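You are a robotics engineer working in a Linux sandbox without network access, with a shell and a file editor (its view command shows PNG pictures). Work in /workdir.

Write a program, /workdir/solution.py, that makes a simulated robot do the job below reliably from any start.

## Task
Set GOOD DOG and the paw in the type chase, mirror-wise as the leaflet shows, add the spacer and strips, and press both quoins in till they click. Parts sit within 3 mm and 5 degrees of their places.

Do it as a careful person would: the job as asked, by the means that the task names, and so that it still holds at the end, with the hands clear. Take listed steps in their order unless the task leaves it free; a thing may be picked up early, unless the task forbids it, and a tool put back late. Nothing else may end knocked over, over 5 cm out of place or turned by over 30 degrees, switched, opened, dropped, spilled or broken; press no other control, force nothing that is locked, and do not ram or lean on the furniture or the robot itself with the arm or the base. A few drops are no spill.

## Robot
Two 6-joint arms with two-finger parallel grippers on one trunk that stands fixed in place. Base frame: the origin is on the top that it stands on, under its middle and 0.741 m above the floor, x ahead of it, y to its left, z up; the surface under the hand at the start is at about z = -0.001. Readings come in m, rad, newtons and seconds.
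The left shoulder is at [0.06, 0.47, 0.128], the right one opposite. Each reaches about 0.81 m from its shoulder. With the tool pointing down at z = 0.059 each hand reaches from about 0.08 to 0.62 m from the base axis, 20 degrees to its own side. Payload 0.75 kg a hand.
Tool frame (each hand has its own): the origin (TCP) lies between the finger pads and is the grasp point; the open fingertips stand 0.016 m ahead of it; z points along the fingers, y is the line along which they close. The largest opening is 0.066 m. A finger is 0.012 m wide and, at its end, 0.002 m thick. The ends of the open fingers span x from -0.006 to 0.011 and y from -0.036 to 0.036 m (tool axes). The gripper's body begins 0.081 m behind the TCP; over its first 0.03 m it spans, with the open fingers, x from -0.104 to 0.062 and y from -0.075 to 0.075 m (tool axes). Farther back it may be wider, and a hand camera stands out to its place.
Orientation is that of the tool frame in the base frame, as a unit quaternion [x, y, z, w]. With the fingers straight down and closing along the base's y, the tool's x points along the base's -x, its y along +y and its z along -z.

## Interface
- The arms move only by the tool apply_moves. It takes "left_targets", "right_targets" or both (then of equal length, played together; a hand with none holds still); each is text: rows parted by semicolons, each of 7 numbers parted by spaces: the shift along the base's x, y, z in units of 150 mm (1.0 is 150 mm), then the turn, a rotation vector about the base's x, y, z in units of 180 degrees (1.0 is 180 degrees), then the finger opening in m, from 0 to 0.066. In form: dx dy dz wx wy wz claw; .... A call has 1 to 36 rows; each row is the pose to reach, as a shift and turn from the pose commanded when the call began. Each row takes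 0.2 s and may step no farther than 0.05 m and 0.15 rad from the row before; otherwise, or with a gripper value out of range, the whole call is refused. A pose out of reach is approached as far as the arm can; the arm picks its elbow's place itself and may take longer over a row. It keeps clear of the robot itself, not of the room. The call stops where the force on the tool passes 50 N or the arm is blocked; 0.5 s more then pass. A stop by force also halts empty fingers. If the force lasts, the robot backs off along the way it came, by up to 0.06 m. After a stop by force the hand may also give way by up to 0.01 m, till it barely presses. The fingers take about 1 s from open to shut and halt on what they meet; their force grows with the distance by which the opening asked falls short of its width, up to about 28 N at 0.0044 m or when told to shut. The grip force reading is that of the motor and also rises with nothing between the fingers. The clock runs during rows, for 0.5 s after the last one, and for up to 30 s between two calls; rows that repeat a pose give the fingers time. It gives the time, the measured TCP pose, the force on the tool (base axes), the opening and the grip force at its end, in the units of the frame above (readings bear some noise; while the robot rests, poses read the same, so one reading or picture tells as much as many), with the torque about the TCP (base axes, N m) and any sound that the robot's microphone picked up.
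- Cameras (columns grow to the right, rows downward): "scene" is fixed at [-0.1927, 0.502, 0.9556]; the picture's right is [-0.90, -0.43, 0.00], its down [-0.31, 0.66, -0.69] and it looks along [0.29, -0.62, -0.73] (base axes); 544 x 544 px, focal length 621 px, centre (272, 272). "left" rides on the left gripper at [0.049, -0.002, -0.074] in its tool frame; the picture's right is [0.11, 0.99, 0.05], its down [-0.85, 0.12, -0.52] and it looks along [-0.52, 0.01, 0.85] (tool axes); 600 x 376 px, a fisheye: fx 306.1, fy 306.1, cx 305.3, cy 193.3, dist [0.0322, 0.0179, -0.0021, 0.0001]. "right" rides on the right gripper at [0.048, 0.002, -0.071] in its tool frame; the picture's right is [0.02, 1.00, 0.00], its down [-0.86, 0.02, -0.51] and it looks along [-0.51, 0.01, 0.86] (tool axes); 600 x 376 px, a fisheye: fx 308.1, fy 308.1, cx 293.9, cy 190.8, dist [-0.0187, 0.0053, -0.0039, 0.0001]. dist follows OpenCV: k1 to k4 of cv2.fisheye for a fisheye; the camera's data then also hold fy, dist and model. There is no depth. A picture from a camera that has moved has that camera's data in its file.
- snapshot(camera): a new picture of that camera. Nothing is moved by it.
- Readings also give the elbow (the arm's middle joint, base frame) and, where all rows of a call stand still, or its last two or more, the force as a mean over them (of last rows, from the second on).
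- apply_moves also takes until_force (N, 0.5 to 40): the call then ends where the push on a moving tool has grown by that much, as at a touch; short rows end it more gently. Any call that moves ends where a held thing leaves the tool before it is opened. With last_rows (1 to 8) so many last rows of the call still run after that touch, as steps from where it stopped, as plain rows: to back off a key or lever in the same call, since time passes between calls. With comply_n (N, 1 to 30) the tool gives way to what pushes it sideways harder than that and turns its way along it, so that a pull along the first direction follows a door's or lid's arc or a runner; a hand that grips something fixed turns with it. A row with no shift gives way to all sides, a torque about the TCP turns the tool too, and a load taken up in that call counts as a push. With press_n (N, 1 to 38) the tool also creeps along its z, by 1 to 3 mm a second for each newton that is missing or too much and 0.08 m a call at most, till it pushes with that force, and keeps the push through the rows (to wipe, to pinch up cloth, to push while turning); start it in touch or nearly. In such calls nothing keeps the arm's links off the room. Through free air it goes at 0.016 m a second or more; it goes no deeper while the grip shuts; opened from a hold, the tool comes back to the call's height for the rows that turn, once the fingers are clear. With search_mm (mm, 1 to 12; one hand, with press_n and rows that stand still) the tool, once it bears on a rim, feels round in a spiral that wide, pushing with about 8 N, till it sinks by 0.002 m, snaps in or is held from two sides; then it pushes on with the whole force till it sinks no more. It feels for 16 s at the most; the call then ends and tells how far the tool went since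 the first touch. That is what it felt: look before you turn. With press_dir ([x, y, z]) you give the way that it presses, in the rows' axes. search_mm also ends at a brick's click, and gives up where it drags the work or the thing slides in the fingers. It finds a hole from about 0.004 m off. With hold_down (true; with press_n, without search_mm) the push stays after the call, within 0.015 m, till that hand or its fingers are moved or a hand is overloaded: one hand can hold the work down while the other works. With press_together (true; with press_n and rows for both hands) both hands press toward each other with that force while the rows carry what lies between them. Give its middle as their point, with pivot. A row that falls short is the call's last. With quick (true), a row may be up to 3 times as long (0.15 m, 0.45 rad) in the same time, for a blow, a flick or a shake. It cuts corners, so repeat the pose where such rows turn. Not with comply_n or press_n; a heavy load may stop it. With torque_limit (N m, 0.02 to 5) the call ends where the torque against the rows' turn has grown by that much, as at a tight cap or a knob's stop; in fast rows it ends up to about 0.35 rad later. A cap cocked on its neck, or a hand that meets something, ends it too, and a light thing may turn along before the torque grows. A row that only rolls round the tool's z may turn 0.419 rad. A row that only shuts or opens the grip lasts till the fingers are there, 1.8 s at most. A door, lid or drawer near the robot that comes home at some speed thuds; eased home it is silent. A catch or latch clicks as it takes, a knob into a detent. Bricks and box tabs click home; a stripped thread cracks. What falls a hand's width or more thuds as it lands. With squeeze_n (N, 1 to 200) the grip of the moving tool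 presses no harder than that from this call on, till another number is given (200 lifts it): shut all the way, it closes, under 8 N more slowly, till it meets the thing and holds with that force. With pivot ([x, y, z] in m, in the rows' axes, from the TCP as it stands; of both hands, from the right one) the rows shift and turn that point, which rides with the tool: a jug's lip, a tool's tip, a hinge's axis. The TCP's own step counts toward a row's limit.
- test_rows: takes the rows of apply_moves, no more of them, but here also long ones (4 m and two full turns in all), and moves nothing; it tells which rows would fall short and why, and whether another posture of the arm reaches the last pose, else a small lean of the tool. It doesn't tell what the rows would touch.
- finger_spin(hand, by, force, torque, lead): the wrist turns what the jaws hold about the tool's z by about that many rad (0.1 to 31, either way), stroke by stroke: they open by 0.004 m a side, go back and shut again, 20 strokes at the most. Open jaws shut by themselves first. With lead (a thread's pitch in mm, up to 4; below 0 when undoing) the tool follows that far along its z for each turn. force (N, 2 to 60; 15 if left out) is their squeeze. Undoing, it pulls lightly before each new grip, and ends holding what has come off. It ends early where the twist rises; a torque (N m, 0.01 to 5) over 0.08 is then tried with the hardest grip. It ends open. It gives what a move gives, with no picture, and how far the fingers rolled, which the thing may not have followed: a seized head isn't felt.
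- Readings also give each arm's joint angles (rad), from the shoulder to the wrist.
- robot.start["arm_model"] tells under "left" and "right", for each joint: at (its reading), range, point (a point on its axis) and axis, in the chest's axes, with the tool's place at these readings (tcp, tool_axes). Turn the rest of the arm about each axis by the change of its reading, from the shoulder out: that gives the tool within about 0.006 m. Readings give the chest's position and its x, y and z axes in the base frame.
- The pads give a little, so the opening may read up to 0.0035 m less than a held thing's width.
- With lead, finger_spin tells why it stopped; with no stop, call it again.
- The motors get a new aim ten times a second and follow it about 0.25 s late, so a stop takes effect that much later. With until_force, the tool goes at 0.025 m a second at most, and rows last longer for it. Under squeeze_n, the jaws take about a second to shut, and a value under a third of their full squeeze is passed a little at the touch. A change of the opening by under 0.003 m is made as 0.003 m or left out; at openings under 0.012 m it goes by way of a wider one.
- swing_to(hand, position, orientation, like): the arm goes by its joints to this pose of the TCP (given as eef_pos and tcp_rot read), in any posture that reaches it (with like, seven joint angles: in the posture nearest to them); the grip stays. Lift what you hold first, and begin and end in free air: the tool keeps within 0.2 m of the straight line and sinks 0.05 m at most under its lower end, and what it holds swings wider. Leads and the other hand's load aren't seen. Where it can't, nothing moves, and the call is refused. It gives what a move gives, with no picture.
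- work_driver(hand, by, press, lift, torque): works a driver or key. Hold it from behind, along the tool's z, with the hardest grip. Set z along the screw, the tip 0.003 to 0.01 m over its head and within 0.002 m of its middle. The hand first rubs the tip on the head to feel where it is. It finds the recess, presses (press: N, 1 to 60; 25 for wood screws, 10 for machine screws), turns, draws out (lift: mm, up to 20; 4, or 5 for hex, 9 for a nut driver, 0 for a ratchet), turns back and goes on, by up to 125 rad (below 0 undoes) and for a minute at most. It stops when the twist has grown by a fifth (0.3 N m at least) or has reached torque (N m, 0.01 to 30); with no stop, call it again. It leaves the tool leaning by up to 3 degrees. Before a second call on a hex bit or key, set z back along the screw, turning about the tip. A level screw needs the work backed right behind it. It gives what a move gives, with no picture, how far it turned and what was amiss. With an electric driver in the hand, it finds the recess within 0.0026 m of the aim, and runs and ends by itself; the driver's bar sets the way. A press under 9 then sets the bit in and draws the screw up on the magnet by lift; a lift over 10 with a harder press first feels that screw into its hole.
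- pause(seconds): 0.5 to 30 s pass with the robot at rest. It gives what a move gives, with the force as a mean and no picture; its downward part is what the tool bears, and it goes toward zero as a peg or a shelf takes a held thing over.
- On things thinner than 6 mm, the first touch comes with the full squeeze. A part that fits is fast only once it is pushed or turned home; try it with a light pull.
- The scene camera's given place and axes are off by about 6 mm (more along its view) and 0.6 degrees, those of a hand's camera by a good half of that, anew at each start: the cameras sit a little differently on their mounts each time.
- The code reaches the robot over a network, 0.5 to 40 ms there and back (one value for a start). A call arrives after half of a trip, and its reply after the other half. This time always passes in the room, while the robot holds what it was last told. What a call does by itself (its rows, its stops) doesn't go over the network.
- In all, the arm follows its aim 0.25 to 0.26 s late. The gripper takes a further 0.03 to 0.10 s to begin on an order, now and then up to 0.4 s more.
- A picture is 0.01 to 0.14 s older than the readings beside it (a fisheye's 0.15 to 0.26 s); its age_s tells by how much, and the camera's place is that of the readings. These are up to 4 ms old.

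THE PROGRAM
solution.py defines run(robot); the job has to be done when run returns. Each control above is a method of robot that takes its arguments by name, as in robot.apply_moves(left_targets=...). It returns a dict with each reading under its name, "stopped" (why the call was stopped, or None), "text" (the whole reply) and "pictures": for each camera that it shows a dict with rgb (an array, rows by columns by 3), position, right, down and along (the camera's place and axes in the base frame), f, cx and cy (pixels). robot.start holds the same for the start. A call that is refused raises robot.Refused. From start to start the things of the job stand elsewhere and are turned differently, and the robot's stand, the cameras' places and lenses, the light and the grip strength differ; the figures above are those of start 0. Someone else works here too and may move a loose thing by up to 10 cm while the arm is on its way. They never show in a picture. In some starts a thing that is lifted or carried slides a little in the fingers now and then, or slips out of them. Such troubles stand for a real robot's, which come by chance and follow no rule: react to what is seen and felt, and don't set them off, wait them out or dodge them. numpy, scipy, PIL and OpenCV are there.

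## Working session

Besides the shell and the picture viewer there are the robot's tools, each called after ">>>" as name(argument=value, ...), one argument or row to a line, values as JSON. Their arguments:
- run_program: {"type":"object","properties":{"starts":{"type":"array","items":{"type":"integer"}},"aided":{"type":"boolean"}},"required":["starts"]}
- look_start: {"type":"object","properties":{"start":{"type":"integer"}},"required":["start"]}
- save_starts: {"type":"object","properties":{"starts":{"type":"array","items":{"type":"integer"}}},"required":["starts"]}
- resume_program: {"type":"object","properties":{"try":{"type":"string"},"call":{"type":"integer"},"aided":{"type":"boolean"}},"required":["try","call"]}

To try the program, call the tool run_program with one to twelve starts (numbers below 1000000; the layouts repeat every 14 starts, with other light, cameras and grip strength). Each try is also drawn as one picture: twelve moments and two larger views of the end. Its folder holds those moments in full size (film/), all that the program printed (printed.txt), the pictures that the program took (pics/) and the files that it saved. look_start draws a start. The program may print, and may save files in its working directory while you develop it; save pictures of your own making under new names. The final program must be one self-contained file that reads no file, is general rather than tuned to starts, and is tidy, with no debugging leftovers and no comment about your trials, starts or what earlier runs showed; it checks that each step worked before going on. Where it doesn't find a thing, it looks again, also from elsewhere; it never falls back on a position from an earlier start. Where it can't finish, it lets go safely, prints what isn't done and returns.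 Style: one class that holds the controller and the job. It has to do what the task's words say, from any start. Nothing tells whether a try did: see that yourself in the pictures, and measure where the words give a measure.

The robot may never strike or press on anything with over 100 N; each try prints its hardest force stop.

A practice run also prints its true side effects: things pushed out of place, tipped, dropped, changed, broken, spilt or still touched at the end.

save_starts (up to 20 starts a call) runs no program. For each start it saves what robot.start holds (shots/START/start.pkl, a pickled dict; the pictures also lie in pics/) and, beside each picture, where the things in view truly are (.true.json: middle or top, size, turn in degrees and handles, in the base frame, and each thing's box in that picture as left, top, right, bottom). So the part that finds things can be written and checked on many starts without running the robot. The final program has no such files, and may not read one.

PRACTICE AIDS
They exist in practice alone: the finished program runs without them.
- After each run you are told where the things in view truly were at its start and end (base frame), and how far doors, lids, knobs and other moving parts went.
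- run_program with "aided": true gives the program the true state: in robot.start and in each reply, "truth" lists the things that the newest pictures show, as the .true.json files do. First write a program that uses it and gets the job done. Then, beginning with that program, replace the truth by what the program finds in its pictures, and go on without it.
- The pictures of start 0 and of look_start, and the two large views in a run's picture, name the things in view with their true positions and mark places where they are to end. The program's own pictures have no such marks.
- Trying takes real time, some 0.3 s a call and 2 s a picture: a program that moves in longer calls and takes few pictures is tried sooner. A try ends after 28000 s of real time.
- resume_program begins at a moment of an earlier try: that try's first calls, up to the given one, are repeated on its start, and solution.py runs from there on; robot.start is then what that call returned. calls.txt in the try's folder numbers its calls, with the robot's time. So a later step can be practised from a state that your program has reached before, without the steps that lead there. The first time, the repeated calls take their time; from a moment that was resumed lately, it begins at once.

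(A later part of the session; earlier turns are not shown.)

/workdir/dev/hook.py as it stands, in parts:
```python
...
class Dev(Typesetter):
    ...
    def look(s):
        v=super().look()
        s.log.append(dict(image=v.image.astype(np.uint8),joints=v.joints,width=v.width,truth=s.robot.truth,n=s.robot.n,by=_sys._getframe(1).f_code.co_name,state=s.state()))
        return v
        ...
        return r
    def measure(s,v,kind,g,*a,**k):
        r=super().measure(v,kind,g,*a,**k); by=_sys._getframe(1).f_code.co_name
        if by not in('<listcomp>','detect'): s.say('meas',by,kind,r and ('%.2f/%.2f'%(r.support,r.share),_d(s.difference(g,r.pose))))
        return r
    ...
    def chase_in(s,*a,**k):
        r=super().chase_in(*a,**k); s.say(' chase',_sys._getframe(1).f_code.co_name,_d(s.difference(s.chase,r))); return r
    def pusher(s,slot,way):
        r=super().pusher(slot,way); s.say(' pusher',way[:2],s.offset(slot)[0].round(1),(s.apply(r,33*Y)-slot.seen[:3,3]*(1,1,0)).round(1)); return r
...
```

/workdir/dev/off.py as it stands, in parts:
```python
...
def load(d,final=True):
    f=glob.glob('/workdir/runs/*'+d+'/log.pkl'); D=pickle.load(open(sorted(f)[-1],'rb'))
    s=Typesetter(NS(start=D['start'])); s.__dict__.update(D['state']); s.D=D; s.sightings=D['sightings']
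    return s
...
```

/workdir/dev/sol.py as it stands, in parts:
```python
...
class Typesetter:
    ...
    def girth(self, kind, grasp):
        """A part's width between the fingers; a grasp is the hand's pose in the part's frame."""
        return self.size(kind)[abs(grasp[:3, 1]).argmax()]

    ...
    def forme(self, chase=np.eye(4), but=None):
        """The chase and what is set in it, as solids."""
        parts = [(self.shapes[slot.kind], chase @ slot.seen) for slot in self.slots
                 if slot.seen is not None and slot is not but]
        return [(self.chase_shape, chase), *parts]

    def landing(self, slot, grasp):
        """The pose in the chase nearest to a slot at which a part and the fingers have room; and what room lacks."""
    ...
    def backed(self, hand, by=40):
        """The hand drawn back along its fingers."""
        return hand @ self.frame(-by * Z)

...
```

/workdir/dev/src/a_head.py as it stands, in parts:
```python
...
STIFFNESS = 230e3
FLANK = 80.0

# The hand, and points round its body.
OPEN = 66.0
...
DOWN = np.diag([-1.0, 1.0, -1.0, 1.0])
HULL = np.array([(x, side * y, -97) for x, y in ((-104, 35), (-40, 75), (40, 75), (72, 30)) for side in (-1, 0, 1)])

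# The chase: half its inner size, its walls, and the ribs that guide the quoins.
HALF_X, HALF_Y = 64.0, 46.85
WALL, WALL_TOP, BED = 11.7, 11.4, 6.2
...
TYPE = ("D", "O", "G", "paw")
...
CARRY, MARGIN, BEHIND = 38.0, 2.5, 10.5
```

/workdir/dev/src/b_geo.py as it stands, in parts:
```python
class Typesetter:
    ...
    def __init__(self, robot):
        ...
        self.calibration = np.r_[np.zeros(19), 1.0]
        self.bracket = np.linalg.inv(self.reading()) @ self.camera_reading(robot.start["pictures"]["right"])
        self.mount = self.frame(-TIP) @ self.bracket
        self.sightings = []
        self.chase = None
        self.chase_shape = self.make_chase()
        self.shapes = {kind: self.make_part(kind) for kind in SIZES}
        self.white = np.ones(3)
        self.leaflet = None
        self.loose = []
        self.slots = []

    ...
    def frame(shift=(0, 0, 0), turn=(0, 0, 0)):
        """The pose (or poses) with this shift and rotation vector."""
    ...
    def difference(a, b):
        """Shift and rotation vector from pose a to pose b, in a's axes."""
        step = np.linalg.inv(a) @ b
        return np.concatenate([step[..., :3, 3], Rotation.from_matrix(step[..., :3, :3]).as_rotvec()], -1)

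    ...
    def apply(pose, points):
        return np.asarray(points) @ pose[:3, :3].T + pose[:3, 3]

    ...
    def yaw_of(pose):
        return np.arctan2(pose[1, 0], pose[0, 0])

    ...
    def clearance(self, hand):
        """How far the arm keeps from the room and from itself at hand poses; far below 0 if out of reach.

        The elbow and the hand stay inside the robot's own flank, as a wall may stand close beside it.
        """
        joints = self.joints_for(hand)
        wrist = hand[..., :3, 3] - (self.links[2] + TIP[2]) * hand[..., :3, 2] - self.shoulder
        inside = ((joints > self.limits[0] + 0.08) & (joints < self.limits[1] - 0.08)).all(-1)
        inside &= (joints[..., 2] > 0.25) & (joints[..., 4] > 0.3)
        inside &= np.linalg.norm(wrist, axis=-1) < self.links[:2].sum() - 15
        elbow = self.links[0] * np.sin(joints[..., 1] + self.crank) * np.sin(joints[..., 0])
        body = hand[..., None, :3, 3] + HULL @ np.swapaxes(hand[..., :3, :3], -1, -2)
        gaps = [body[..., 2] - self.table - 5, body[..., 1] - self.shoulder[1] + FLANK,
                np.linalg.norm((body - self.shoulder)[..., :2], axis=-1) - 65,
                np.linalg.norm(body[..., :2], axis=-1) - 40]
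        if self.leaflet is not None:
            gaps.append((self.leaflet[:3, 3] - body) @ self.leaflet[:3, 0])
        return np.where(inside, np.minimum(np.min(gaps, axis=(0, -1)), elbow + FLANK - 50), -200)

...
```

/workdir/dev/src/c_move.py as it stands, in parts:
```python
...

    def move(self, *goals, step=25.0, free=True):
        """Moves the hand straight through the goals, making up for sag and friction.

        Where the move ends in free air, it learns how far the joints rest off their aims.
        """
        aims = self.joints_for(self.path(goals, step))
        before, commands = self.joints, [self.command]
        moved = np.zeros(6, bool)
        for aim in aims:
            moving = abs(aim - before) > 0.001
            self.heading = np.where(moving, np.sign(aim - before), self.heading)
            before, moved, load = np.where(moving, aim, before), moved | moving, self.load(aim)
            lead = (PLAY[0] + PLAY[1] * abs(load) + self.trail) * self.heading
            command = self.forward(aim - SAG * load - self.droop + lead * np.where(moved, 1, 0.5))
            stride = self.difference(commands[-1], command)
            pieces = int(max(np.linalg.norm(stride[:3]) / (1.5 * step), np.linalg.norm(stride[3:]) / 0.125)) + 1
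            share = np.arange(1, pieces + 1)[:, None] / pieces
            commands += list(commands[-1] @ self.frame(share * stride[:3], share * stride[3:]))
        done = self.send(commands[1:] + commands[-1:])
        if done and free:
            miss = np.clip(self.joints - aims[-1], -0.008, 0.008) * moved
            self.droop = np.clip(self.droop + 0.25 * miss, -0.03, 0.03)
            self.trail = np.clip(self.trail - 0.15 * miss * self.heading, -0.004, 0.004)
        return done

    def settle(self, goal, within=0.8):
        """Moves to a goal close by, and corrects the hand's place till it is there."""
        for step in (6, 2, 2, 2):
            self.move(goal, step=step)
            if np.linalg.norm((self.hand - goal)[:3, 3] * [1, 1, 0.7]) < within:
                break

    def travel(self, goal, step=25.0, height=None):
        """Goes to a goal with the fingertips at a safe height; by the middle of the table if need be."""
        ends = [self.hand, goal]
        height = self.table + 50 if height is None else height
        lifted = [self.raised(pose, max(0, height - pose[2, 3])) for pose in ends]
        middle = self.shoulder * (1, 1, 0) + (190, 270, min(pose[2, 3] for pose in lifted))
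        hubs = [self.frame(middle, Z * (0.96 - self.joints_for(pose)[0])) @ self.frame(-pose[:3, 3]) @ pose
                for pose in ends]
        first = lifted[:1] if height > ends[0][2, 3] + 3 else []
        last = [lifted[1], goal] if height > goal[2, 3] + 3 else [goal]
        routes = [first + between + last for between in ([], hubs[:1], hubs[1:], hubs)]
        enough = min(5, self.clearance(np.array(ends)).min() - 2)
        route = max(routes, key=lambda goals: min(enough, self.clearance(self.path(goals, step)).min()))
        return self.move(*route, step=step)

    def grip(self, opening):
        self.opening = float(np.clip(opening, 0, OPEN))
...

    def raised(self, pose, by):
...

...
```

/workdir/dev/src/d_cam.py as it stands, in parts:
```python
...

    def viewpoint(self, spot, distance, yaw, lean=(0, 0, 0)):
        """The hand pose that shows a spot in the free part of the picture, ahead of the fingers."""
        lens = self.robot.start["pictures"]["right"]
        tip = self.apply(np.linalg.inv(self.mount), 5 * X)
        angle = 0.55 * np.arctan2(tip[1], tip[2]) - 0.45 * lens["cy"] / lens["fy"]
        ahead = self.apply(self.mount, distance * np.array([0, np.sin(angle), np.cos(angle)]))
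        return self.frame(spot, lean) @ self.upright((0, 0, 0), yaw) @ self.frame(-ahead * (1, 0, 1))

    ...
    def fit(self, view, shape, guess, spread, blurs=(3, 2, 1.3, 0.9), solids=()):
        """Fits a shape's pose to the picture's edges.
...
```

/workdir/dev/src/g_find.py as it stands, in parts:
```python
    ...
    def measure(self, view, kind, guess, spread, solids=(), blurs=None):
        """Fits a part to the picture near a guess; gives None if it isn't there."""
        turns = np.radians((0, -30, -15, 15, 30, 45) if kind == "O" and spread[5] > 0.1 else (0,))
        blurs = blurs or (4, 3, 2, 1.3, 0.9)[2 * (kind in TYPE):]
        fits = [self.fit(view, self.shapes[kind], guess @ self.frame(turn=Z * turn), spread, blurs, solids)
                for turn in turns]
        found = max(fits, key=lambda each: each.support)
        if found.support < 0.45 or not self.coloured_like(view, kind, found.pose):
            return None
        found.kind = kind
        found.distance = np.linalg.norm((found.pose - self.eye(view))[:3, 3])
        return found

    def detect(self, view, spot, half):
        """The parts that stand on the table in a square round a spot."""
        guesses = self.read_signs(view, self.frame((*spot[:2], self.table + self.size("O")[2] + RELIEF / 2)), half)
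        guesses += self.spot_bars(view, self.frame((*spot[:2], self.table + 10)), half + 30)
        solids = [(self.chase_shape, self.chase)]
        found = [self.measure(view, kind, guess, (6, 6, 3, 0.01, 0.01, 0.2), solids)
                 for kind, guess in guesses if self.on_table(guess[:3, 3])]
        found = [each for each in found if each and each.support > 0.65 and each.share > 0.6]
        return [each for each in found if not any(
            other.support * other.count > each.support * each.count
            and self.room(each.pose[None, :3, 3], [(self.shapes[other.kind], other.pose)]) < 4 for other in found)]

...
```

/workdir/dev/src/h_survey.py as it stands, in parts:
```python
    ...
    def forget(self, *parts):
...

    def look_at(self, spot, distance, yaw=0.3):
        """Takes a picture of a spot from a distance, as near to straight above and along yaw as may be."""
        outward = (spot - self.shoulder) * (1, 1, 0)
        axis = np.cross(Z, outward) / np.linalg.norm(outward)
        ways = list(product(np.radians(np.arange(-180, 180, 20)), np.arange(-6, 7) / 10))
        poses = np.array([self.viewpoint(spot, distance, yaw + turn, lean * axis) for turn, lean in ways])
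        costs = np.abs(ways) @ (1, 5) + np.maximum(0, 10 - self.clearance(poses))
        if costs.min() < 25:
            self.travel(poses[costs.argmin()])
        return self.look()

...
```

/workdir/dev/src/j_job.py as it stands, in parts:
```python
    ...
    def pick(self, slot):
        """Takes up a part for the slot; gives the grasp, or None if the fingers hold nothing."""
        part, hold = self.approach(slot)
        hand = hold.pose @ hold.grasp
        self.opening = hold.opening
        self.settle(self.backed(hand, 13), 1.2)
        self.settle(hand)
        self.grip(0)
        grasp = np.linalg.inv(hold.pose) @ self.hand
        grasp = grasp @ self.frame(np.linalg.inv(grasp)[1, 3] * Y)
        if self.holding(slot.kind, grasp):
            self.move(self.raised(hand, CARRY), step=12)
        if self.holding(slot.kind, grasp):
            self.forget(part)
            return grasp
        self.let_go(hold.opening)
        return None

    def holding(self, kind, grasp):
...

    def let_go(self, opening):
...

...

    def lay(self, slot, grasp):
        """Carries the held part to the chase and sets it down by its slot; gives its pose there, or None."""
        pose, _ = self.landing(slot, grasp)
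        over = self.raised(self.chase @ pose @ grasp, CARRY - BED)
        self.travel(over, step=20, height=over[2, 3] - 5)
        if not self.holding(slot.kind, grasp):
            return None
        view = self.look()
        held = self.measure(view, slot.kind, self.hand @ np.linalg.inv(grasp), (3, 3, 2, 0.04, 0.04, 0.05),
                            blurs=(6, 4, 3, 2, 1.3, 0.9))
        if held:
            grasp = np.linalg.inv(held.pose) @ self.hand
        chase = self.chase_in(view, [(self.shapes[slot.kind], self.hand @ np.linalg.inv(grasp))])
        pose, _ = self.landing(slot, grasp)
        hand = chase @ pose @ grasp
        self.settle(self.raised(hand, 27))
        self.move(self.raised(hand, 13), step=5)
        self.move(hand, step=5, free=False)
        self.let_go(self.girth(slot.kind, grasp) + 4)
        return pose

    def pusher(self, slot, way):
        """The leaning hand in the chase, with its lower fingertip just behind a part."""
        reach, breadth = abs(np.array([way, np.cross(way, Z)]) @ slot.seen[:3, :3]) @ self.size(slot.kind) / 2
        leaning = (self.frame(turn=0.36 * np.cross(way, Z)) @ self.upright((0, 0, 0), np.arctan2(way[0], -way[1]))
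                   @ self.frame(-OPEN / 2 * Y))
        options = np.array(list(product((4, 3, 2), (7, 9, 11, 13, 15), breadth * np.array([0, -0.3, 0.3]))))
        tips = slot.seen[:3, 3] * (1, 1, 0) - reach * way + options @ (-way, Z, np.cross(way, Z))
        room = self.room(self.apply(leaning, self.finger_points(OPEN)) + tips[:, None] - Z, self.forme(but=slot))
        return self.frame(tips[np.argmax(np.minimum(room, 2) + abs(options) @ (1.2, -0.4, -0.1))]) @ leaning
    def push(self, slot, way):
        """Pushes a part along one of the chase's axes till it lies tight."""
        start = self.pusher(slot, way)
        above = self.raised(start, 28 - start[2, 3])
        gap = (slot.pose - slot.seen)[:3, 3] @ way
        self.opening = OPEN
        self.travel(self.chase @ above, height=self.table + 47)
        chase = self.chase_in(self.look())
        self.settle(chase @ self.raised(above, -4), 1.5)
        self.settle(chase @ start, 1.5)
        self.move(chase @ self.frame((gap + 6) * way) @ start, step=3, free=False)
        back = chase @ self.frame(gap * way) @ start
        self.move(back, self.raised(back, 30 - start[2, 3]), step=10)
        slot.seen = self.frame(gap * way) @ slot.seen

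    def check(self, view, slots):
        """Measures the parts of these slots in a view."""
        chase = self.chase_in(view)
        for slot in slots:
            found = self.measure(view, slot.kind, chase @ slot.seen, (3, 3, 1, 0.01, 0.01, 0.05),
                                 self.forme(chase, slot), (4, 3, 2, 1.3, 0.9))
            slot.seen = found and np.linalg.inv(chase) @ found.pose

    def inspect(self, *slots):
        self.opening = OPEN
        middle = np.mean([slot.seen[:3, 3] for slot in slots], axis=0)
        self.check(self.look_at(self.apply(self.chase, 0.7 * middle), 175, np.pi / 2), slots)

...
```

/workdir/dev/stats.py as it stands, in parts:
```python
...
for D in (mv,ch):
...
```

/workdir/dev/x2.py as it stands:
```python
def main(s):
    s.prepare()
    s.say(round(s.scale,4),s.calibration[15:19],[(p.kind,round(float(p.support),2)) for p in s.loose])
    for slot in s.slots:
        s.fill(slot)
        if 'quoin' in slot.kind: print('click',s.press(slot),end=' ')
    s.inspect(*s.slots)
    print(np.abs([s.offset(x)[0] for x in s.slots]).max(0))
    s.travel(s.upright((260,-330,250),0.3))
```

```bash
cd /workdir/dev; python3 - <<'E'
def sub(p,*pairs):
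    t=open('src/'+p).read()
    for a,b in zip(pairs[::2],pairs[1::2]):
        assert t.count(a)==1,(p,a,t.count(a)); t=t.replace(a,b)
    open('src/'+p,'w').write(t)
def cut(p,a,b,new):
    t=open('src/'+p).read(); i=t.index(a); j=t.index(b,i) if b else len(t); open('src/'+p,'w').write(t[:i]+new+t[j:])
import inspect
open('ed.py','w').write('''def sub(p,*pairs):
    t=open('src/'+p).read()
    for a,b in zip(pairs[::2],pairs[1::2]):
        assert t.count(a)==1,(p,a,t.count(a)); t=t.replace(a,b)
    open('src/'+p,'w').write(t)
def cut(p,a,b,new):
    t=open('src/'+p).read(); i=t.index(a); j=t.index(b,i) if b else len(t); open('src/'+p,'w').write(t[:i]+new+t[j:])
''')
sub('a_head.py',"# The hand, and points round its body.","# The hand: points round its body, and balls (place, radius) that have to keep off the robot's own parts.",
"for side in (-1, 0, 1)])\n","""for side in (-1, 0, 1)])
BALLS = np.array([(-4, 28, -60, 45), (-4, -28, -60, 45), (0, 30, 0, 20), (0, -30, 0, 20),
                  (-45, 0, -170, 30), (50, 0, -100, 15)])
""","FLANK = 80.0","FLANK = 80.0\nBASE_RADIUS, MAST_RADIUS = 101.0, 35.0")
cut('b_geo.py',"        body = hand[","        if self.leaflet",'''        body, balls = (hand[..., None, :3, 3] + points @ np.swapaxes(hand[..., :3, :3], -1, -2)
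                       for points in (HULL, BALLS[:, :3]))
        gaps = [body[..., 2] - self.table - 5, body[..., 1] - self.shoulder[1] + FLANK, elbow[..., None] + FLANK - 50,
                np.linalg.norm((balls - self.shoulder)[..., :2], axis=-1) - BALLS[:, 3] - BASE_RADIUS,
                np.linalg.norm(balls[..., :2], axis=-1) - BALLS[:, 3] - MAST_RADIUS]
        gaps += [np.linalg.norm(body - self.apply(pose, HULL), axis=-1).max(-1, keepdims=True) - 15
                 for pose in self.barred]
''')
sub('b_geo.py',"np.minimum(np.min(gaps, axis=(0, -1)), elbow + FLANK - 50)","np.concatenate(gaps, -1).min(-1)",
"        self.leaflet = None\n","        self.leaflet = None\n        self.barred = []\n")
sub('c_move.py',"        if done and free:","""        if "out of reach" in self.reply["text"]:
            self.barred.append(goals[-1])
        if done and free:""",
"def move(self, *goals, step=25.0","def move(self, *goals, step=20.0","def travel(self, goal, step=25.0,","def travel(self, goal, step=20.0,")
cut('c_move.py',"    def settle","    def travel",'''    def miss(self, goal):
        return np.linalg.norm((self.hand - goal)[:3, 3] * (1, 1, 0.7))

    def settle(self, goal, within=0.9):
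        """Moves to a goal close by and corrects the hand's place; tells whether it got there."""
        for step in (6, 2, 2, 2):
            if not self.move(goal, step=step) or not within < self.miss(goal) < 7:
                break
        return self.miss(goal) < 3.5

''')
sub('d_cam.py',"def viewpoint(self, spot, distance, yaw, lean=(0, 0, 0)):","def viewpoint(self, spot, distance, yaw, lean=(0, 0, 0), beyond=0):",
'''shows a spot in the free part of the picture, ahead of the fingers."""''','''shows a spot ahead of the fingers, and at least so much beyond it."""''',
'''        angle = 0.55 * np.arctan2(tip[1], tip[2]) - 0.45 * lens["cy"] / lens["fy"]
''','''        rim = lens["cy"] / lens["fy"]
        angle = max(0.55 * (rim + np.arctan2(tip[1], tip[2])), beyond / distance) - rim
''')
sub('h_survey.py',"yaw + turn, lean * axis)","yaw + turn, lean * axis, 80)")
cut('g_find.py',"    def measure","        found = max(fits",'''    def measure(self, view, kind, guess, spread, solids=(), reach=4):
        """Fits a part to the picture within some pixels of a guess; gives None if it isn't there."""
        turns = np.radians((0, -30, -15, 15, 30, 45) if kind == "O" and spread[5] > 0.1 else (0,))
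        blurs = [blur for blur in (9, 6, 4, 3, 2, 1.3, 0.9) if blur <= reach]
        fits = [self.fit(view, self.shapes[kind], guess @ self.frame(turn=Z * turn), spread, blurs[skip:], solids)
                for turn, skip in product(turns, range(0, len(blurs) - 1, 3))]
''')
sub('g_find.py',"(6, 6, 3, 0.01, 0.01, 0.2), solids)","(6, 6, 3, 0.01, 0.01, 0.2), solids, 2 if kind in TYPE else 4)")
sub('j_job.py',"self.forme(chase, slot), (4, 3, 2, 1.3, 0.9))","self.forme(chase, slot))",
"0.7 * middle), 175","0.3 * middle), 185")
cut('j_job.py',"        self.settle(self.backed(hand, 13), 1.2)","        self.let_go(hold.opening)",'''        if self.settle(self.backed(hand, 13), 1.2) and self.settle(hand):
            self.grip(0)
            grasp = np.linalg.inv(hold.pose) @ self.hand
            grasp = grasp @ self.frame(np.linalg.inv(grasp)[1, 3] * Y)
            if self.holding(slot.kind, grasp):
                self.forget(part)
                self.move(self.raised(hand, CARRY), step=12)
                return grasp
''')
cut('j_job.py',"    def lay(self","    def pusher",'''    def lay(self, slot, grasp):
        """Carries the held part to the chase and sets it down by its slot; gives its pose there, or None.

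        It is let go only when it is seen to stand on the bed, as it may slide in the fingers.
        """
        over = self.raised(self.chase @ self.landing(slot, grasp)[0] @ grasp, CARRY - BED)
        self.travel(over, height=over[2, 3] - 5)
        for _ in range(5):
            if not self.holding(slot.kind, grasp):
                return None
            view = self.look()
            held = self.measure(view, slot.kind, self.hand @ np.linalg.inv(grasp), (3, 3, 2, 0.04, 0.04, 0.05),
                                self.forme(self.chase), 9)
            if held:
                grasp = np.linalg.inv(held.pose) @ self.hand
            chase = self.chase_in(view, [(self.shapes[slot.kind], self.hand @ np.linalg.inv(grasp))])
            hand = chase @ self.landing(slot, grasp)[0] @ grasp
            off = self.difference(hand @ np.linalg.inv(grasp), self.hand @ np.linalg.inv(grasp))
            if (abs(off) < (4, 4, 3.5, 0.08, 0.08, 0.08)).all():
                break
            if off[2] < 24:
                self.move(self.raised(self.hand, 27 - off[2]), step=8)
            if self.settle(self.raised(hand, 27)) and self.settle(self.raised(hand, 14), 2):
                self.move(hand, step=5, free=False)
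        pose = np.linalg.inv(chase) @ self.hand @ np.linalg.inv(grasp)
        self.let_go(self.girth(slot.kind, grasp) + 4)
        return self.frame((*pose[:2, 3], slot.pose[2, 3]), Z * self.yaw_of(pose))

''')
cut('j_job.py',"        self.travel(self.chase @ above, height","        self.move(back,",'''        self.travel(self.chase @ above, height=self.table + 47)
        self.settle(self.chase @ self.raised(above, -4), 1.5)
        if not self.settle(self.chase @ start, 1.5):
            self.move(self.chase @ above, step=10)
            return
        self.move(self.chase @ self.frame((gap + 6) * way) @ start, step=3, free=False)
        back = self.chase @ self.frame(gap * way) @ start
''')
E
python3 build.py hook.py x2.py
```

```text
(no output)
```

>>> run_program(
  starts=[4,8,146,147,149,150,152,153],
  aided=true,
)

```text
start 4: the program ran to its end; ended at 734 s after 411 calls; force stops 0; side effects: none; picture: runs/022_start4/film.png
truly, at the start (base frame, m): letter d block middle [0.059, -0.306, 0.005], turned -90.0 degrees; letter o block middle [0.154, -0.132, 0.005], turned 26.0 degrees; letter o block middle [0.257, -0.285, 0.005], turned 94.0 degrees; letter g block middle [0.141, -0.057, 0.005], turned -57.0 degrees; paw type block middle [0.18, -0.225, 0.005], turned 58.0 degrees; letter g block middle [0.203, -0.02, 0.005], turned 164.0 degrees; letter o block middle [0.317, -0.033, 0.005], turned -82.0 degrees; letter d block middle [0.192, -0.402, 0.005], turned 19.0 degrees; blue line spacer middle [0.406, 0.055, 0.002], turned -98.0 degrees; short wooden strip middle [0.323, -0.294, 0.002], turned -93.0 degrees; long wooden strip middle [0.419, -0.076, 0.002], turned -83.0 degrees; short quoin middle [0.412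, -0.171, 0.004], turned -80.0 degrees; long quoin middle [0.336, -0.407, 0.004], turned -65.0 degrees; carousel ceiling middle [0.425, 0.566, 0.009], turned -92.0 degrees; carousel pole middle [0.238, 0.534, 0.057], turned -92.0 degrees; carousel deck middle [0.32, 0.384, 0.089], turned -92.0 degrees
truly, at the end (base frame, m): letter d block middle [0.3, -0.178, 0.011], turned -92.0 degrees; letter o block middle [0.301, -0.155, 0.011], turned 88.0 degrees; letter o block middle [0.338, -0.154, 0.011], turned 88.0 degrees; letter g block middle [0.301, -0.13, 0.011], turned -92.0 degrees; paw type block middle [0.302, -0.106, 0.011], turned -92.0 degrees; letter g block middle [0.337, -0.178, 0.011], turned -92.0 degrees; letter o block middle [0.339, -0.128, 0.011], turned -92.0 degrees; letter d block middle [0.339, -0.105, 0.011], turned -92.0 degrees; blue line spacer middle [0.32, -0.141, 0.008], turned -92.0 degrees; short wooden strip middle [0.318, -0.197, 0.008], turned -2.0 degrees; long wooden strip middle [0.281, -0.147, 0.008], turned -92.0 degrees; short quoin middle [0.317, -0.211, 0.01], turned -91.0 degrees; long quoin middle [0.266, -0.143, 0.01], turned -92.0 degrees; carousel ceiling middle [0.425, 0.566, 0.009], turned -92.0 degrees; carousel pole middle [0.238, 0.534, 0.057], turned -92.0 degrees; carousel deck middle [0.32, 0.384, 0.089], turned -92.0 degrees
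click True click True [1.4  0.35 0.81]
real 598 cpu 16 looks 81

start 8: the program ran to its end; ended at 808 s after 445 calls; force stops 0; side effects: none; picture: runs/022_start8/film.png
truly, at the start (base frame, m): letter d block middle [0.204, -0.325, 0.003], turned -114.0 degrees; letter o block middle [0.172, -0.137, 0.003], turned -30.0 degrees; letter o block middle [0.112, -0.241, 0.003], turned 64.0 degrees; letter g block middle [0.237, 0.048, 0.003], turned -75.0 degrees; paw type block middle [0.157, -0.195, 0.003], turned 81.0 degrees; letter g block middle [0.155, 0.009, 0.003], turned 175.0 degrees; letter o block middle [0.187, -0.053, 0.003], turned -79.0 degrees; letter d block middle [0.166, -0.388, 0.003], turned -17.0 degrees; blue line spacer middle [0.382, 0.021, -0.001], turned -68.0 degrees; short wooden strip middle [0.246, -0.336, -0.001], turned -96.0 degrees; long wooden strip middle [0.379, -0.122, -0.001], turned -79.0 degrees; short quoin middle [0.375, -0.305, 0.002], turned -88.0 degrees; long quoin middle [0.335, -0.452, 0.002], turned -74.0 degrees; blue card dog middle [0.317, 0.136, 0.005], turned 76.0 degrees; red card dog middle [0.269, 0.141, 0.005], turned -97.0 degrees; green card dog middle [0.222, 0.15, 0.005], turned -97.0 degrees
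truly, at the end (base frame, m): letter d block middle [0.327, -0.136, 0.009], turned -101.0 degrees; letter o block middle [0.323, -0.16, 0.009], turned -101.0 degrees; letter o block middle [0.281, -0.18, 0.009], turned 79.0 degrees; letter g block middle [0.285, -0.156, 0.009], turned -101.0 degrees; paw type block middle [0.29, -0.131, 0.009], turned -101.0 degrees; letter g block middle [0.314, -0.21, 0.009], turned -101.0 degrees; letter o block middle [0.318, -0.185, 0.009], turned -101.0 degrees; letter d block middle [0.276, -0.204, 0.009], turned -101.0 degrees; blue line spacer middle [0.302, -0.17, 0.005], turned -101.0 degrees; short wooden strip middle [0.291, -0.225, 0.005], turned -11.0 degrees; long wooden strip middle [0.262, -0.17, 0.005], turned -101.0 degrees; short quoin middle [0.288, -0.24, 0.008], turned -100.0 degrees; long quoin middle [0.248, -0.163, 0.008], turned -101.0 degrees; carousel pole middle [0.325, 0.51, 0.053], turned -101.0 degrees; carousel pole middle [0.288, 0.517, 0.053], turned -101.0 degrees; carousel pole middle [0.331, 0.547, 0.053], turned -101.0 degrees
click True click True [1.4  0.48 1.39]
real 672 cpu 17 looks 85

start 146: the program ran to its end; ended at 818 s after 449 calls; force stops 0; side effects: none; picture: runs/022_start146/film.png
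truly, at the start (base frame, m): letter d block middle [0.16, -0.34, 0.011], turned -63.0 degrees; letter o block middle [0.186, -0.091, 0.011], turned 6.0 degrees; letter o block middle [0.273, -0.26, 0.011], turned 104.0 degrees; letter g block middle [0.074, -0.046, 0.011], turned -102.0 degrees; paw type block middle [0.114, -0.167, 0.011], turned 96.0 degrees; letter g block middle [0.164, 0.018, 0.011], turned -174.0 degrees; letter o block middle [0.232, 0.001, 0.011], turned -63.0 degrees; letter d block middle [0.284, -0.394, 0.011], turned 3.0 degrees; blue line spacer middle [0.338, 0.021, 0.008], turned -98.0 degrees; short wooden strip middle [0.224, -0.271, 0.008], turned -86.0 degrees; long wooden strip middle [0.427, 0.018, 0.008], turned -93.0 degrees; short quoin middle [0.387, -0.247, 0.01], turned -80.0 degrees; long quoin middle [0.378, -0.421, 0.01], turned -78.0 degrees; leaflet middle [0.578, 0.396, 0.123], turned -89.0 degrees; carousel ceiling middle [0.402, 0.58, 0.014], turned -89.0 degrees; carousel deck middle [0.304, 0.394, 0.09], turned -89.0 degrees
truly, at the end (base frame, m): letter d block middle [0.344, -0.09, 0.017], turned -89.0 degrees; letter o block middle [0.345, -0.143, 0.017], turned -89.0 degrees; letter o block middle [0.345, -0.115, 0.017], turned 91.0 degrees; letter g block middle [0.305, -0.119, 0.017], turned -89.0 degrees; paw type block middle [0.304, -0.093, 0.017], turned -89.0 degrees; letter g block middle [0.345, -0.169, 0.017], turned -89.0 degrees; letter o block middle [0.305, -0.145, 0.017], turned -89.0 degrees; letter d block middle [0.305, -0.17, 0.017], turned -89.0 degrees; blue line spacer middle [0.325, -0.13, 0.014], turned -89.0 degrees; short wooden strip middle [0.325, -0.189, 0.014], turned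 1.0 degrees; long wooden strip middle [0.284, -0.138, 0.014], turned -89.0 degrees; short quoin middle [0.325, -0.205, 0.017], turned -89.0 degrees; long quoin middle [0.268, -0.134, 0.017], turned -89.0 degrees; leaflet middle [0.578, 0.396, 0.123], turned -89.0 degrees; carousel ceiling middle [0.402, 0.58, 0.014], turned -89.0 degrees; carousel deck middle [0.304, 0.394, 0.09], turned -89.0 degrees
click True click True [0.74 0.38 1.06]
real 655 cpu 17 looks 91

start 147: the program ran to its end; ended at 808 s after 446 calls; force stops 0; side effects: none; picture: runs/022_start147/film.png
truly, at the start (base frame, m): letter d block middle [0.04, -0.311, 0.001], turned -61.0 degrees; letter o block middle [0.19, -0.138, 0.001], turned 10.0 degrees; letter o block middle [0.192, -0.263, 0.001], turned 49.0 degrees; letter g block middle [0.116, -0.061, 0.001], turned -125.0 degrees; paw type block middle [0.166, -0.314, 0.001], turned 127.0 degrees; letter g block middle [0.276, 0.082, 0.001], turned -175.0 degrees; letter o block middle [0.168, -0.055, 0.001], turned -71.0 degrees; letter d block middle [0.356, -0.337, 0.001], turned 34.0 degrees; blue line spacer middle [0.333, -0.006, -0.002], turned -102.0 degrees; short wooden strip middle [0.317, -0.328, -0.002], turned -102.0 degrees; long wooden strip middle [0.396, -0.051, -0.002], turned -124.0 degrees; short quoin middle [0.383, -0.264, 0.001], turned -97.0 degrees; long quoin middle [0.311, -0.429, 0.001], turned -120.0 degrees; blue card dog middle [0.301, 0.142, 0.005], turned 80.0 degrees; red card dog middle [0.253, 0.145, 0.005], turned -93.0 degrees; green card dog middle [0.206, 0.15, 0.005], turned -93.0 degrees
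truly, at the end (base frame, m): letter d block middle [0.282, -0.198, 0.007], turned -97.0 degrees; letter o block middle [0.323, -0.154, 0.007], turned -97.0 degrees; letter o block middle [0.32, -0.178, 0.007], turned 83.0 degrees; letter g block middle [0.317, -0.201, 0.007], turned -97.0 degrees; paw type block middle [0.29, -0.13, 0.007], turned -97.0 degrees; letter g block middle [0.288, -0.153, 0.007], turned -97.0 degrees; letter o block middle [0.285, -0.176, 0.007], turned -97.0 degrees; letter d block middle [0.326, -0.132, 0.007], turned -97.0 degrees; blue line spacer middle [0.304, -0.165, 0.004], turned -97.0 degrees; short wooden strip middle [0.298, -0.217, 0.004], turned -7.0 degrees; long wooden strip middle [0.267, -0.167, 0.004], turned -97.0 degrees; short quoin middle [0.296, -0.231, 0.006], turned -96.0 degrees; long quoin middle [0.254, -0.162, 0.006], turned -97.0 degrees; leaflet middle [0.547, -0.274, 0.121], turned -98.0 degrees; carousel pole middle [0.286, 0.517, 0.052], turned -97.0 degrees; carousel pole middle [0.249, 0.521, 0.052], turned -97.0 degrees
click True click True ValueError('matmul: Input operand 1 does not have enough dimensions (has 0, gufunc core with signature (n?,k),(k,m?)->(n?,m?) requires 1)')
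real 661 cpu 17 looks 90

start 149: the program ran to its end; ended at 811 s after 447 calls; force stops 0; side effects: none; picture: runs/022_start149/film.png
truly, at the start (base frame, m): letter d block middle [0.211, -0.271, 0.012], turned -97.0 degrees; letter o block middle [0.272, 0.005, 0.012], turned 37.0 degrees; letter o block middle [0.2, -0.186, 0.012], turned 60.0 degrees; letter g block middle [0.147, 0.019, 0.012], turned -87.0 degrees; paw type block middle [0.136, -0.21, 0.012], turned 124.0 degrees; letter g block middle [0.267, 0.077, 0.012], turned -169.0 degrees; letter o block middle [0.212, 0.013, 0.012], turned -62.0 degrees; letter d block middle [0.277, -0.283, 0.012], turned 28.0 degrees; blue line spacer middle [0.341, 0.062, 0.009], turned -74.0 degrees; short wooden strip middle [0.352, -0.282, 0.009], turned -117.0 degrees; long wooden strip middle [0.406, 0.084, 0.009], turned -85.0 degrees; short quoin middle [0.414, -0.281, 0.012], turned -119.0 degrees; long quoin middle [0.426, -0.349, 0.012], turned -49.0 degrees; carousel deck middle [0.317, 0.414, 0.091], turned -88.0 degrees; leaflet middle [0.59, 0.422, 0.131], turned -88.0 degrees; carousel ceiling middle [0.411, 0.602, 0.015], turned -88.0 degrees
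truly, at the end (base frame, m): letter d block middle [0.328, -0.15, 0.019], turned -88.0 degrees; letter o block middle [0.367, -0.094, 0.019], turned 92.0 degrees; letter o block middle [0.368, -0.121, 0.019], turned 92.0 degrees; letter g block middle [0.327, -0.098, 0.019], turned -88.0 degrees; paw type block middle [0.326, -0.071, 0.019], turned -88.0 degrees; letter g block middle [0.369, -0.148, 0.019], turned -88.0 degrees; letter o block middle [0.328, -0.125, 0.019], turned -88.0 degrees; letter d block middle [0.367, -0.068, 0.019], turned -88.0 degrees; blue line spacer middle [0.348, -0.109, 0.015], turned -88.0 degrees; short wooden strip middle [0.349, -0.169, 0.015], turned -178.0 degrees; long wooden strip middle [0.306, -0.118, 0.015], turned -88.0 degrees; short quoin middle [0.349, -0.185, 0.018], turned -87.0 degrees; long quoin middle [0.29, -0.114, 0.018], turned -88.0 degrees; carousel deck middle [0.317, 0.414, 0.091], turned -88.0 degrees; leaflet middle [0.59, 0.422, 0.131], turned -88.0 degrees; carousel ceiling middle [0.411, 0.602, 0.015], turned -88.0 degrees
click True click True ValueError('matmul: Input operand 1 does not have enough dimensions (has 0, gufunc core with signature (n?,k),(k,m?)->(n?,m?) requires 1)')
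real 654 cpu 16 looks 89

start 150: the program ran to its end; ended at 778 s after 426 calls; force stops 0; side effects: none; picture: runs/022_start150/film.png
truly, at the start (base frame, m): letter d block middle [0.128, -0.314, 0.001], turned -106.0 degrees; letter o block middle [0.257, -0.117, 0.001], turned -22.0 degrees; letter o block middle [0.197, -0.271, 0.001], turned 89.0 degrees; letter g block middle [0.332, 0.052, 0.001], turned -83.0 degrees; paw type block middle [0.155, -0.247, 0.001], turned 105.0 degrees; letter g block middle [0.226, -0.041, 0.001], turned -166.0 degrees; letter o block middle [0.18, -0.114, 0.001], turned -81.0 degrees; letter d block middle [0.318, -0.421, 0.001], turned 12.0 degrees; blue line spacer middle [0.384, -0.037, -0.002], turned -86.0 degrees; short wooden strip middle [0.384, -0.401, -0.002], turned -114.0 degrees; long wooden strip middle [0.448, -0.042, -0.002], turned -115.0 degrees; short quoin middle [0.368, -0.317, 0.001], turned -122.0 degrees; long quoin middle [0.285, -0.488, 0.001], turned -107.0 degrees; carousel pole middle [0.326, 0.489, 0.053], turned -97.0 degrees; carousel pole middle [0.331, 0.526, 0.053], turned -97.0 degrees; carousel pole middle [0.289, 0.494, 0.053], turned -97.0 degrees
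truly, at the end (base frame, m): letter d block middle [0.326, -0.225, 0.007], turned -97.0 degrees; letter o block middle [0.367, -0.18, 0.007], turned -97.0 degrees; letter o block middle [0.364, -0.205, 0.007], turned 83.0 degrees; letter g block middle [0.331, -0.179, 0.007], turned -97.0 degrees; paw type block middle [0.334, -0.156, 0.007], turned -97.0 degrees; letter g block middle [0.362, -0.228, 0.007], turned -97.0 degrees; letter o block middle [0.329, -0.202, 0.007], turned -97.0 degrees; letter d block middle [0.37, -0.158, 0.007], turned -97.0 degrees; blue line spacer middle [0.348, -0.191, 0.004], turned -97.0 degrees; short wooden strip middle [0.342, -0.244, 0.004], turned -7.0 degrees; long wooden strip middle [0.311, -0.194, 0.004], turned -97.0 degrees; short quoin middle [0.34, -0.258, 0.006], turned -97.0 degrees; long quoin middle [0.297, -0.188, 0.006], turned -97.0 degrees; carousel pole middle [0.326, 0.489, 0.053], turned -97.0 degrees; carousel pole middle [0.331, 0.526, 0.053], turned -97.0 degrees; carousel pole middle [0.289, 0.494, 0.053], turned -97.0 degrees
click True click False [0.62 0.46 1.59]
real 619 cpu 16 looks 80

start 152: the program ran to its end; ended at 836 s after 467 calls; force stops 0; side effects: none; picture: runs/022_start152/film.png
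truly, at the start (base frame, m): letter d block middle [0.083, -0.274, 0.01], turned -104.0 degrees; letter o block middle [0.27, -0.026, 0.01], turned -34.0 degrees; letter o block middle [0.148, -0.174, 0.01], turned 78.0 degrees; letter g block middle [0.079, -0.064, 0.01], turned -116.0 degrees; paw type block middle [0.28, -0.341, 0.01], turned 86.0 degrees; letter g block middle [0.239, 0.077, 0.01], turned 166.0 degrees; letter o block middle [0.172, -0.021, 0.01], turned -73.0 degrees; letter d block middle [0.236, -0.268, 0.01], turned -8.0 degrees; blue line spacer middle [0.357, 0.003, 0.007], turned -108.0 degrees; short wooden strip middle [0.338, -0.315, 0.007], turned -112.0 degrees; long wooden strip middle [0.416, 0.034, 0.007], turned -89.0 degrees; short quoin middle [0.388, -0.345, 0.01], turned -70.0 degrees; long quoin middle [0.361, -0.452, 0.01], turned -123.0 degrees; carousel pole middle [0.282, 0.528, 0.058], turned -95.0 degrees; carousel pole middle [0.285, 0.563, 0.058], turned -95.0 degrees; carousel pole middle [0.247, 0.531, 0.058], turned -95.0 degrees
truly, at the end (base frame, m): letter d block middle [0.306, -0.19, 0.017], turned -95.0 degrees; letter o block middle [0.35, -0.139, 0.017], turned -95.0 degrees; letter o block middle [0.348, -0.166, 0.017], turned 85.0 degrees; letter g block middle [0.31, -0.139, 0.017], turned -95.0 degrees; paw type block middle [0.313, -0.113, 0.017], turned -95.0 degrees; letter g block middle [0.346, -0.192, 0.017], turned -95.0 degrees; letter o block middle [0.308, -0.165, 0.017], turned -95.0 degrees; letter d block middle [0.353, -0.114, 0.017], turned -95.0 degrees; blue line spacer middle [0.329, -0.152, 0.013], turned -95.0 degrees; short wooden strip middle [0.325, -0.211, 0.013],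 turned 175.0 degrees; long wooden strip middle [0.288, -0.156, 0.013], turned -95.0 degrees; short quoin middle [0.323, -0.227, 0.016], turned -95.0 degrees; long quoin middle [0.273, -0.151, 0.016], turned -95.0 degrees; carousel pole middle [0.282, 0.528, 0.058], turned -95.0 degrees; carousel pole middle [0.285, 0.563, 0.058], turned -95.0 degrees; carousel pole middle [0.247, 0.531, 0.058], turned -95.0 degrees
click True click True [0.84 0.38 1.71]
real 686 cpu 17 looks 98

start 153: the program ran to its end; ended at 830 s after 454 calls; force stops 0; side effects: none; picture: runs/022_start153/film.png
truly, at the start (base frame, m): letter d block middle [0.195, -0.327, 0.005], turned -92.0 degrees; letter o block middle [0.164, -0.089, 0.005], turned 13.0 degrees; letter o block middle [0.162, -0.239, 0.005], turned 123.0 degrees; letter g block middle [0.216, 0.077, 0.005], turned -84.0 degrees; paw type block middle [0.227, -0.245, 0.005], turned 64.0 degrees; letter g block middle [0.198, 0.03, 0.005], turned 170.0 degrees; letter o block middle [0.188, -0.037, 0.005], turned -100.0 degrees; letter d block middle [0.276, -0.389, 0.005], turned 23.0 degrees; blue line spacer middle [0.359, 0.041, 0.002], turned -75.0 degrees; short wooden strip middle [0.424, -0.336, 0.002], turned -72.0 degrees; long wooden strip middle [0.414, -0.074, 0.002], turned -103.0 degrees; short quoin middle [0.395, -0.241, 0.004], turned -81.0 degrees; long quoin middle [0.379, -0.414, 0.004], turned -60.0 degrees; carousel deck middle [0.328, 0.391, 0.087], turned -90.0 degrees; carousel pole middle [0.242, 0.54, 0.055], turned -90.0 degrees; carousel ceiling middle [0.429, 0.576, 0.008], turned -90.0 degrees
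truly, at the end (base frame, m): letter d block middle [0.36, -0.093, 0.011], turned -90.0 degrees; letter o block middle [0.36, -0.118, 0.011], turned -90.0 degrees; letter o block middle [0.32, -0.147, 0.011], turned 90.0 degrees; letter g block middle [0.32, -0.121, 0.011], turned -90.0 degrees; paw type block middle [0.32, -0.095, 0.011], turned -90.0 degrees; letter g block middle [0.36, -0.172, 0.011], turned -90.0 degrees; letter o block middle [0.36, -0.146, 0.011], turned -90.0 degrees; letter d block middle [0.32, -0.173, 0.011], turned -90.0 degrees; blue line spacer middle [0.34, -0.133, 0.008], turned -90.0 degrees; short wooden strip middle [0.34, -0.192, 0.008], turned 0.0 degrees; long wooden strip middle [0.299, -0.14, 0.008], turned 90.0 degrees; short quoin middle [0.339, -0.208, 0.011], turned -91.0 degrees; long quoin middle [0.283, -0.136, 0.011], turned -90.0 degrees; carousel deck middle [0.328, 0.391, 0.087], turned -90.0 degrees; carousel pole middle [0.242, 0.54, 0.055], turned -90.0 degrees; carousel ceiling middle [0.429, 0.576, 0.008], turned -90.0 degrees
click True click True [1.64 0.36 1.89]
real 667 cpu 17 looks 90
```

```bash
cd /workdir; grep "TEXT\|FAILED\|None$" runs/022_*/trace.txt | sed 's/runs.022_start//; s/trace.txt://' | cut -c1-170; sed -n '/FILL long quoin/,$p' runs/022_start150/trace.txt | grep -v "meas check" | cut -c1-150 | tail -22; cd dev; python3 - <<'E'
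from off import *
s=load('022_start150')
for c in s.D['calls'][-22:]:
    if c[1]=='apply_moves': print(c[0],c[3]['right_eef_pos'],c[3]['right_contact_force'],c[3].get('heard'),c[3]['stopped'])
print([t for t in s.D['log'][-1]['truth'] if 'quoin' in t['name']])
for d in sorted(glob.glob('../runs/022*')):
    s=load(d[8:]); print(d[-3:],[c[3]['right_contact_force'][2] for c in s.D['calls'] if 'heard' in c[3]],end=';')
E
python3 stats.py 022 | tail -4
```

```text
146/[419/84 768s] TEXT ['heard: snap']
146/[444/89 807s] TEXT ['heard: snap']
147/[413/83 756s] TEXT ['heard: snap']
147/[442/88 800s] TEXT ['heard: snap']
147/[446/89 808s] meas check long strip None
149/[416/82 763s] TEXT ['heard: snap']
149/[443/87 804s] TEXT ['heard: snap']
149/[447/88 811s] meas check spacer None
150/[386/73 711s] TEXT ['heard: snap']
150/[404/76 742s] TEXT ['heard: snap']
152/[227/52 414s] TEXT ["right hand out of reach, approached as far as the arm can: row 3 (row 3: the arm would meet the robot's body; short by 0.003 m and 0.0 rad)"]
152/[227/52 414s]  mv pick.settle [ 1.2 -1.   5.5] w39.0 FAILED
152/[397/79 718s] meas approach short quoin None
152/[403/82 729s] meas approach short quoin None
152/[409/85 740s] meas approach short quoin None
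152/[436/91 784s] TEXT ['heard: snap']
152/[462/96 825s] TEXT ['heard: snap']
153/[423/83 780s] TEXT ['heard: snap']
153/[449/88 819s] TEXT ['heard: snap']
4/[381/74 687s] TEXT ['heard: snap']
4/[406/79 723s] TEXT ['heard: snap']
8/[415/78 758s] TEXT ['heard: snap']
8/[440/83 796s] TEXT ['heard: snap']
[398/75 734s]  mv lay.settle [-1.8  0.6 -1.2] w49.4 
[399/75 736s]  mv lay.settle [-1.4  1.8 -1.2] w49.4 
[400/75 737s]  mv lay.settle [-0.4  0.3 -0.6] w49.4 
[401/75 739s]  mv lay.settle [-0.6 -0.5 -0.2] w49.4 
[402/75 741s]  mv lay [ 0.2 -0.2 -0.3] w49.4 
[403/76 741s] meas lay long quoin ('0.84/0.30', '-0.0 -0.7 -0.0 0.9 0.1 0.5')
[403/76 741s]  chase lay 0.6 -0.2 -0.2 0.0 -0.0 0.1
[404/76 742s] TEXT ['heard: snap']
[405/76 744s]  mv let_go [0.6 1.1 0.2] w54.5 
[406/76 746s]  mv let_go [0.  0.5 0.4] w66.0 
[407/77 746s]  chase check 0.1 -0.3 -0.1 0.1 -0.0 0.0
[407/77 746s] SET long quoin -0.1 0.2 -0.5 -0.1 0.0 -0.1
[408/77 748s]  mv press.travel [ 1.3 -0.9  0.6] w28.1 
[409/78 748s]  chase press 0.1 -0.3 0.0 0.1 -0.0 -0.0
[410/78 750s]  mv press.settle [ 1.  -0.2 -0.1] w28.1 
[411/78 752s]  mv press.settle [-0.3 -0.6 -1.1] w28.1 
[412/78 753s]  mv press.settle [0.  0.  1.1] w28.1 
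[413/78 756s]  mv press [-0.   0.5  0.2] w28.1 
[423/78 770s]  mv press [-0.6  0.1  1.2] w28.1 
[424/78 774s]  mv look_at.travel [ 0.5 -0.2  1.6] w66.0 
[425/79 774s]  chase check -0.3 0.2 0.2 0.0 -0.1 0.1
[426/79 778s]  mv main.travel [ 1.4 -1.5  0.5] w66.0 
405 [0.2848, -0.1782, 0.0452] [0.9, -0.7, -4.9] None None
406 [0.2769, -0.1767, 0.0639] [0.6, -0.6, -4.7] None None
408 [0.3033, -0.1864, 0.0586] [-5.0, -4.8, -1.0] None None
410 [0.3023, -0.1856, 0.038] [0.8, 0.0, 2.5] None None
411 [0.3011, -0.1859, 0.0369] [-3.5, -5.7, -0.3] None None
412 [0.3014, -0.1853, 0.0391] [0.8, 1.5, -2.7] None None
413 [0.3013, -0.1848, 0.0332] [0.6, 1.4, 2.8] None None
414 [0.3008, -0.1856, 0.0316] [-0.2, 0.0, 13.4] None None
415 [0.3008, -0.1854, 0.0316] [-0.3, 0.5, 18.3] None None
416 [0.3007, -0.1855, 0.0315] [-0.9, -0.7, 24.4] None None
417 [0.3007, -0.1854, 0.0315] [-0.2, -0.7, 26.9] None None
418 [0.3007, -0.1854, 0.0315] [0.2, -0.4, 28.3] None None
419 [0.3007, -0.1854, 0.0315] [-0.1, -0.2, 31.7] None None
420 [0.3007, -0.1854, 0.0314] [1.3, 1.6, 38.2] None None
421 [0.3007, -0.1854, 0.0313] [2.5, 3.2, 47.8] None None
422 [0.3007, -0.1858, 0.0317] [0.7, 0.9, 3.1] None None
423 [0.301, -0.1854, 0.0591] [0.1, 0.2, -4.9] None None
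424 [0.3353, -0.2149, 0.0996] [-0.7, -1.4, -4.0] None None
426 [0.2728, -0.3322, 0.2656] [1.0, 1.0, -3.7] None None
[{'name': 'short quoin', 'centre': [0.34, -0.258, 0.006], 'size': [0.013, 0.032, 0.021], 'yaw': -97.0, 'tilt': 0, 'foot_top_z': [-0.004, 0.017]}, {'name': 'long quoin', 'centre': [0.297, -0.188, 0.006], 'size': [0.051, 0.013, 0.021], 'yaw': -97.0, 'tilt': 0, 'foot_top_z': [-0.004, 0.017]}]
146 [20.3, 9.5];147 [29.9, 22.4];149 [35.0, 19.4];150 [11.9, 0.8];152 [10.8, 16.2];153 [27.4, 11.6];rt4 [19.7, 19.0];rt8 [27.9, 22.5];check               201 mean [ 0.  -0.   0.1  0.  -0.1 -0. ] sd [0.2 0.2 0.2 0.1 0.1 0.1] max [0.7 0.8 0.8 0.3 0.3 0.2]
held                212 mean [-0.   0.   0.3 -0.1  0.2  0. ] sd [0.5 0.4 0.7 0.7 0.6 0.5] max [3.2 1.4 2.9 3.1 2.8 1.9]
lay                 212 mean [ 0.  -0.   0.   0.  -0.1 -0. ] sd [0.3 0.3 0.3 0.1 0.1 0.1] max [0.8 0.9 0.8 0.3 0.4 0.6]
press                16 mean [ 0.   0.   0.1  0.  -0.   0.1] sd [0.3 0.4 0.2 0.  0.  0.1] max [0.6 0.7 0.5 0.1 0.1 0.4]
```

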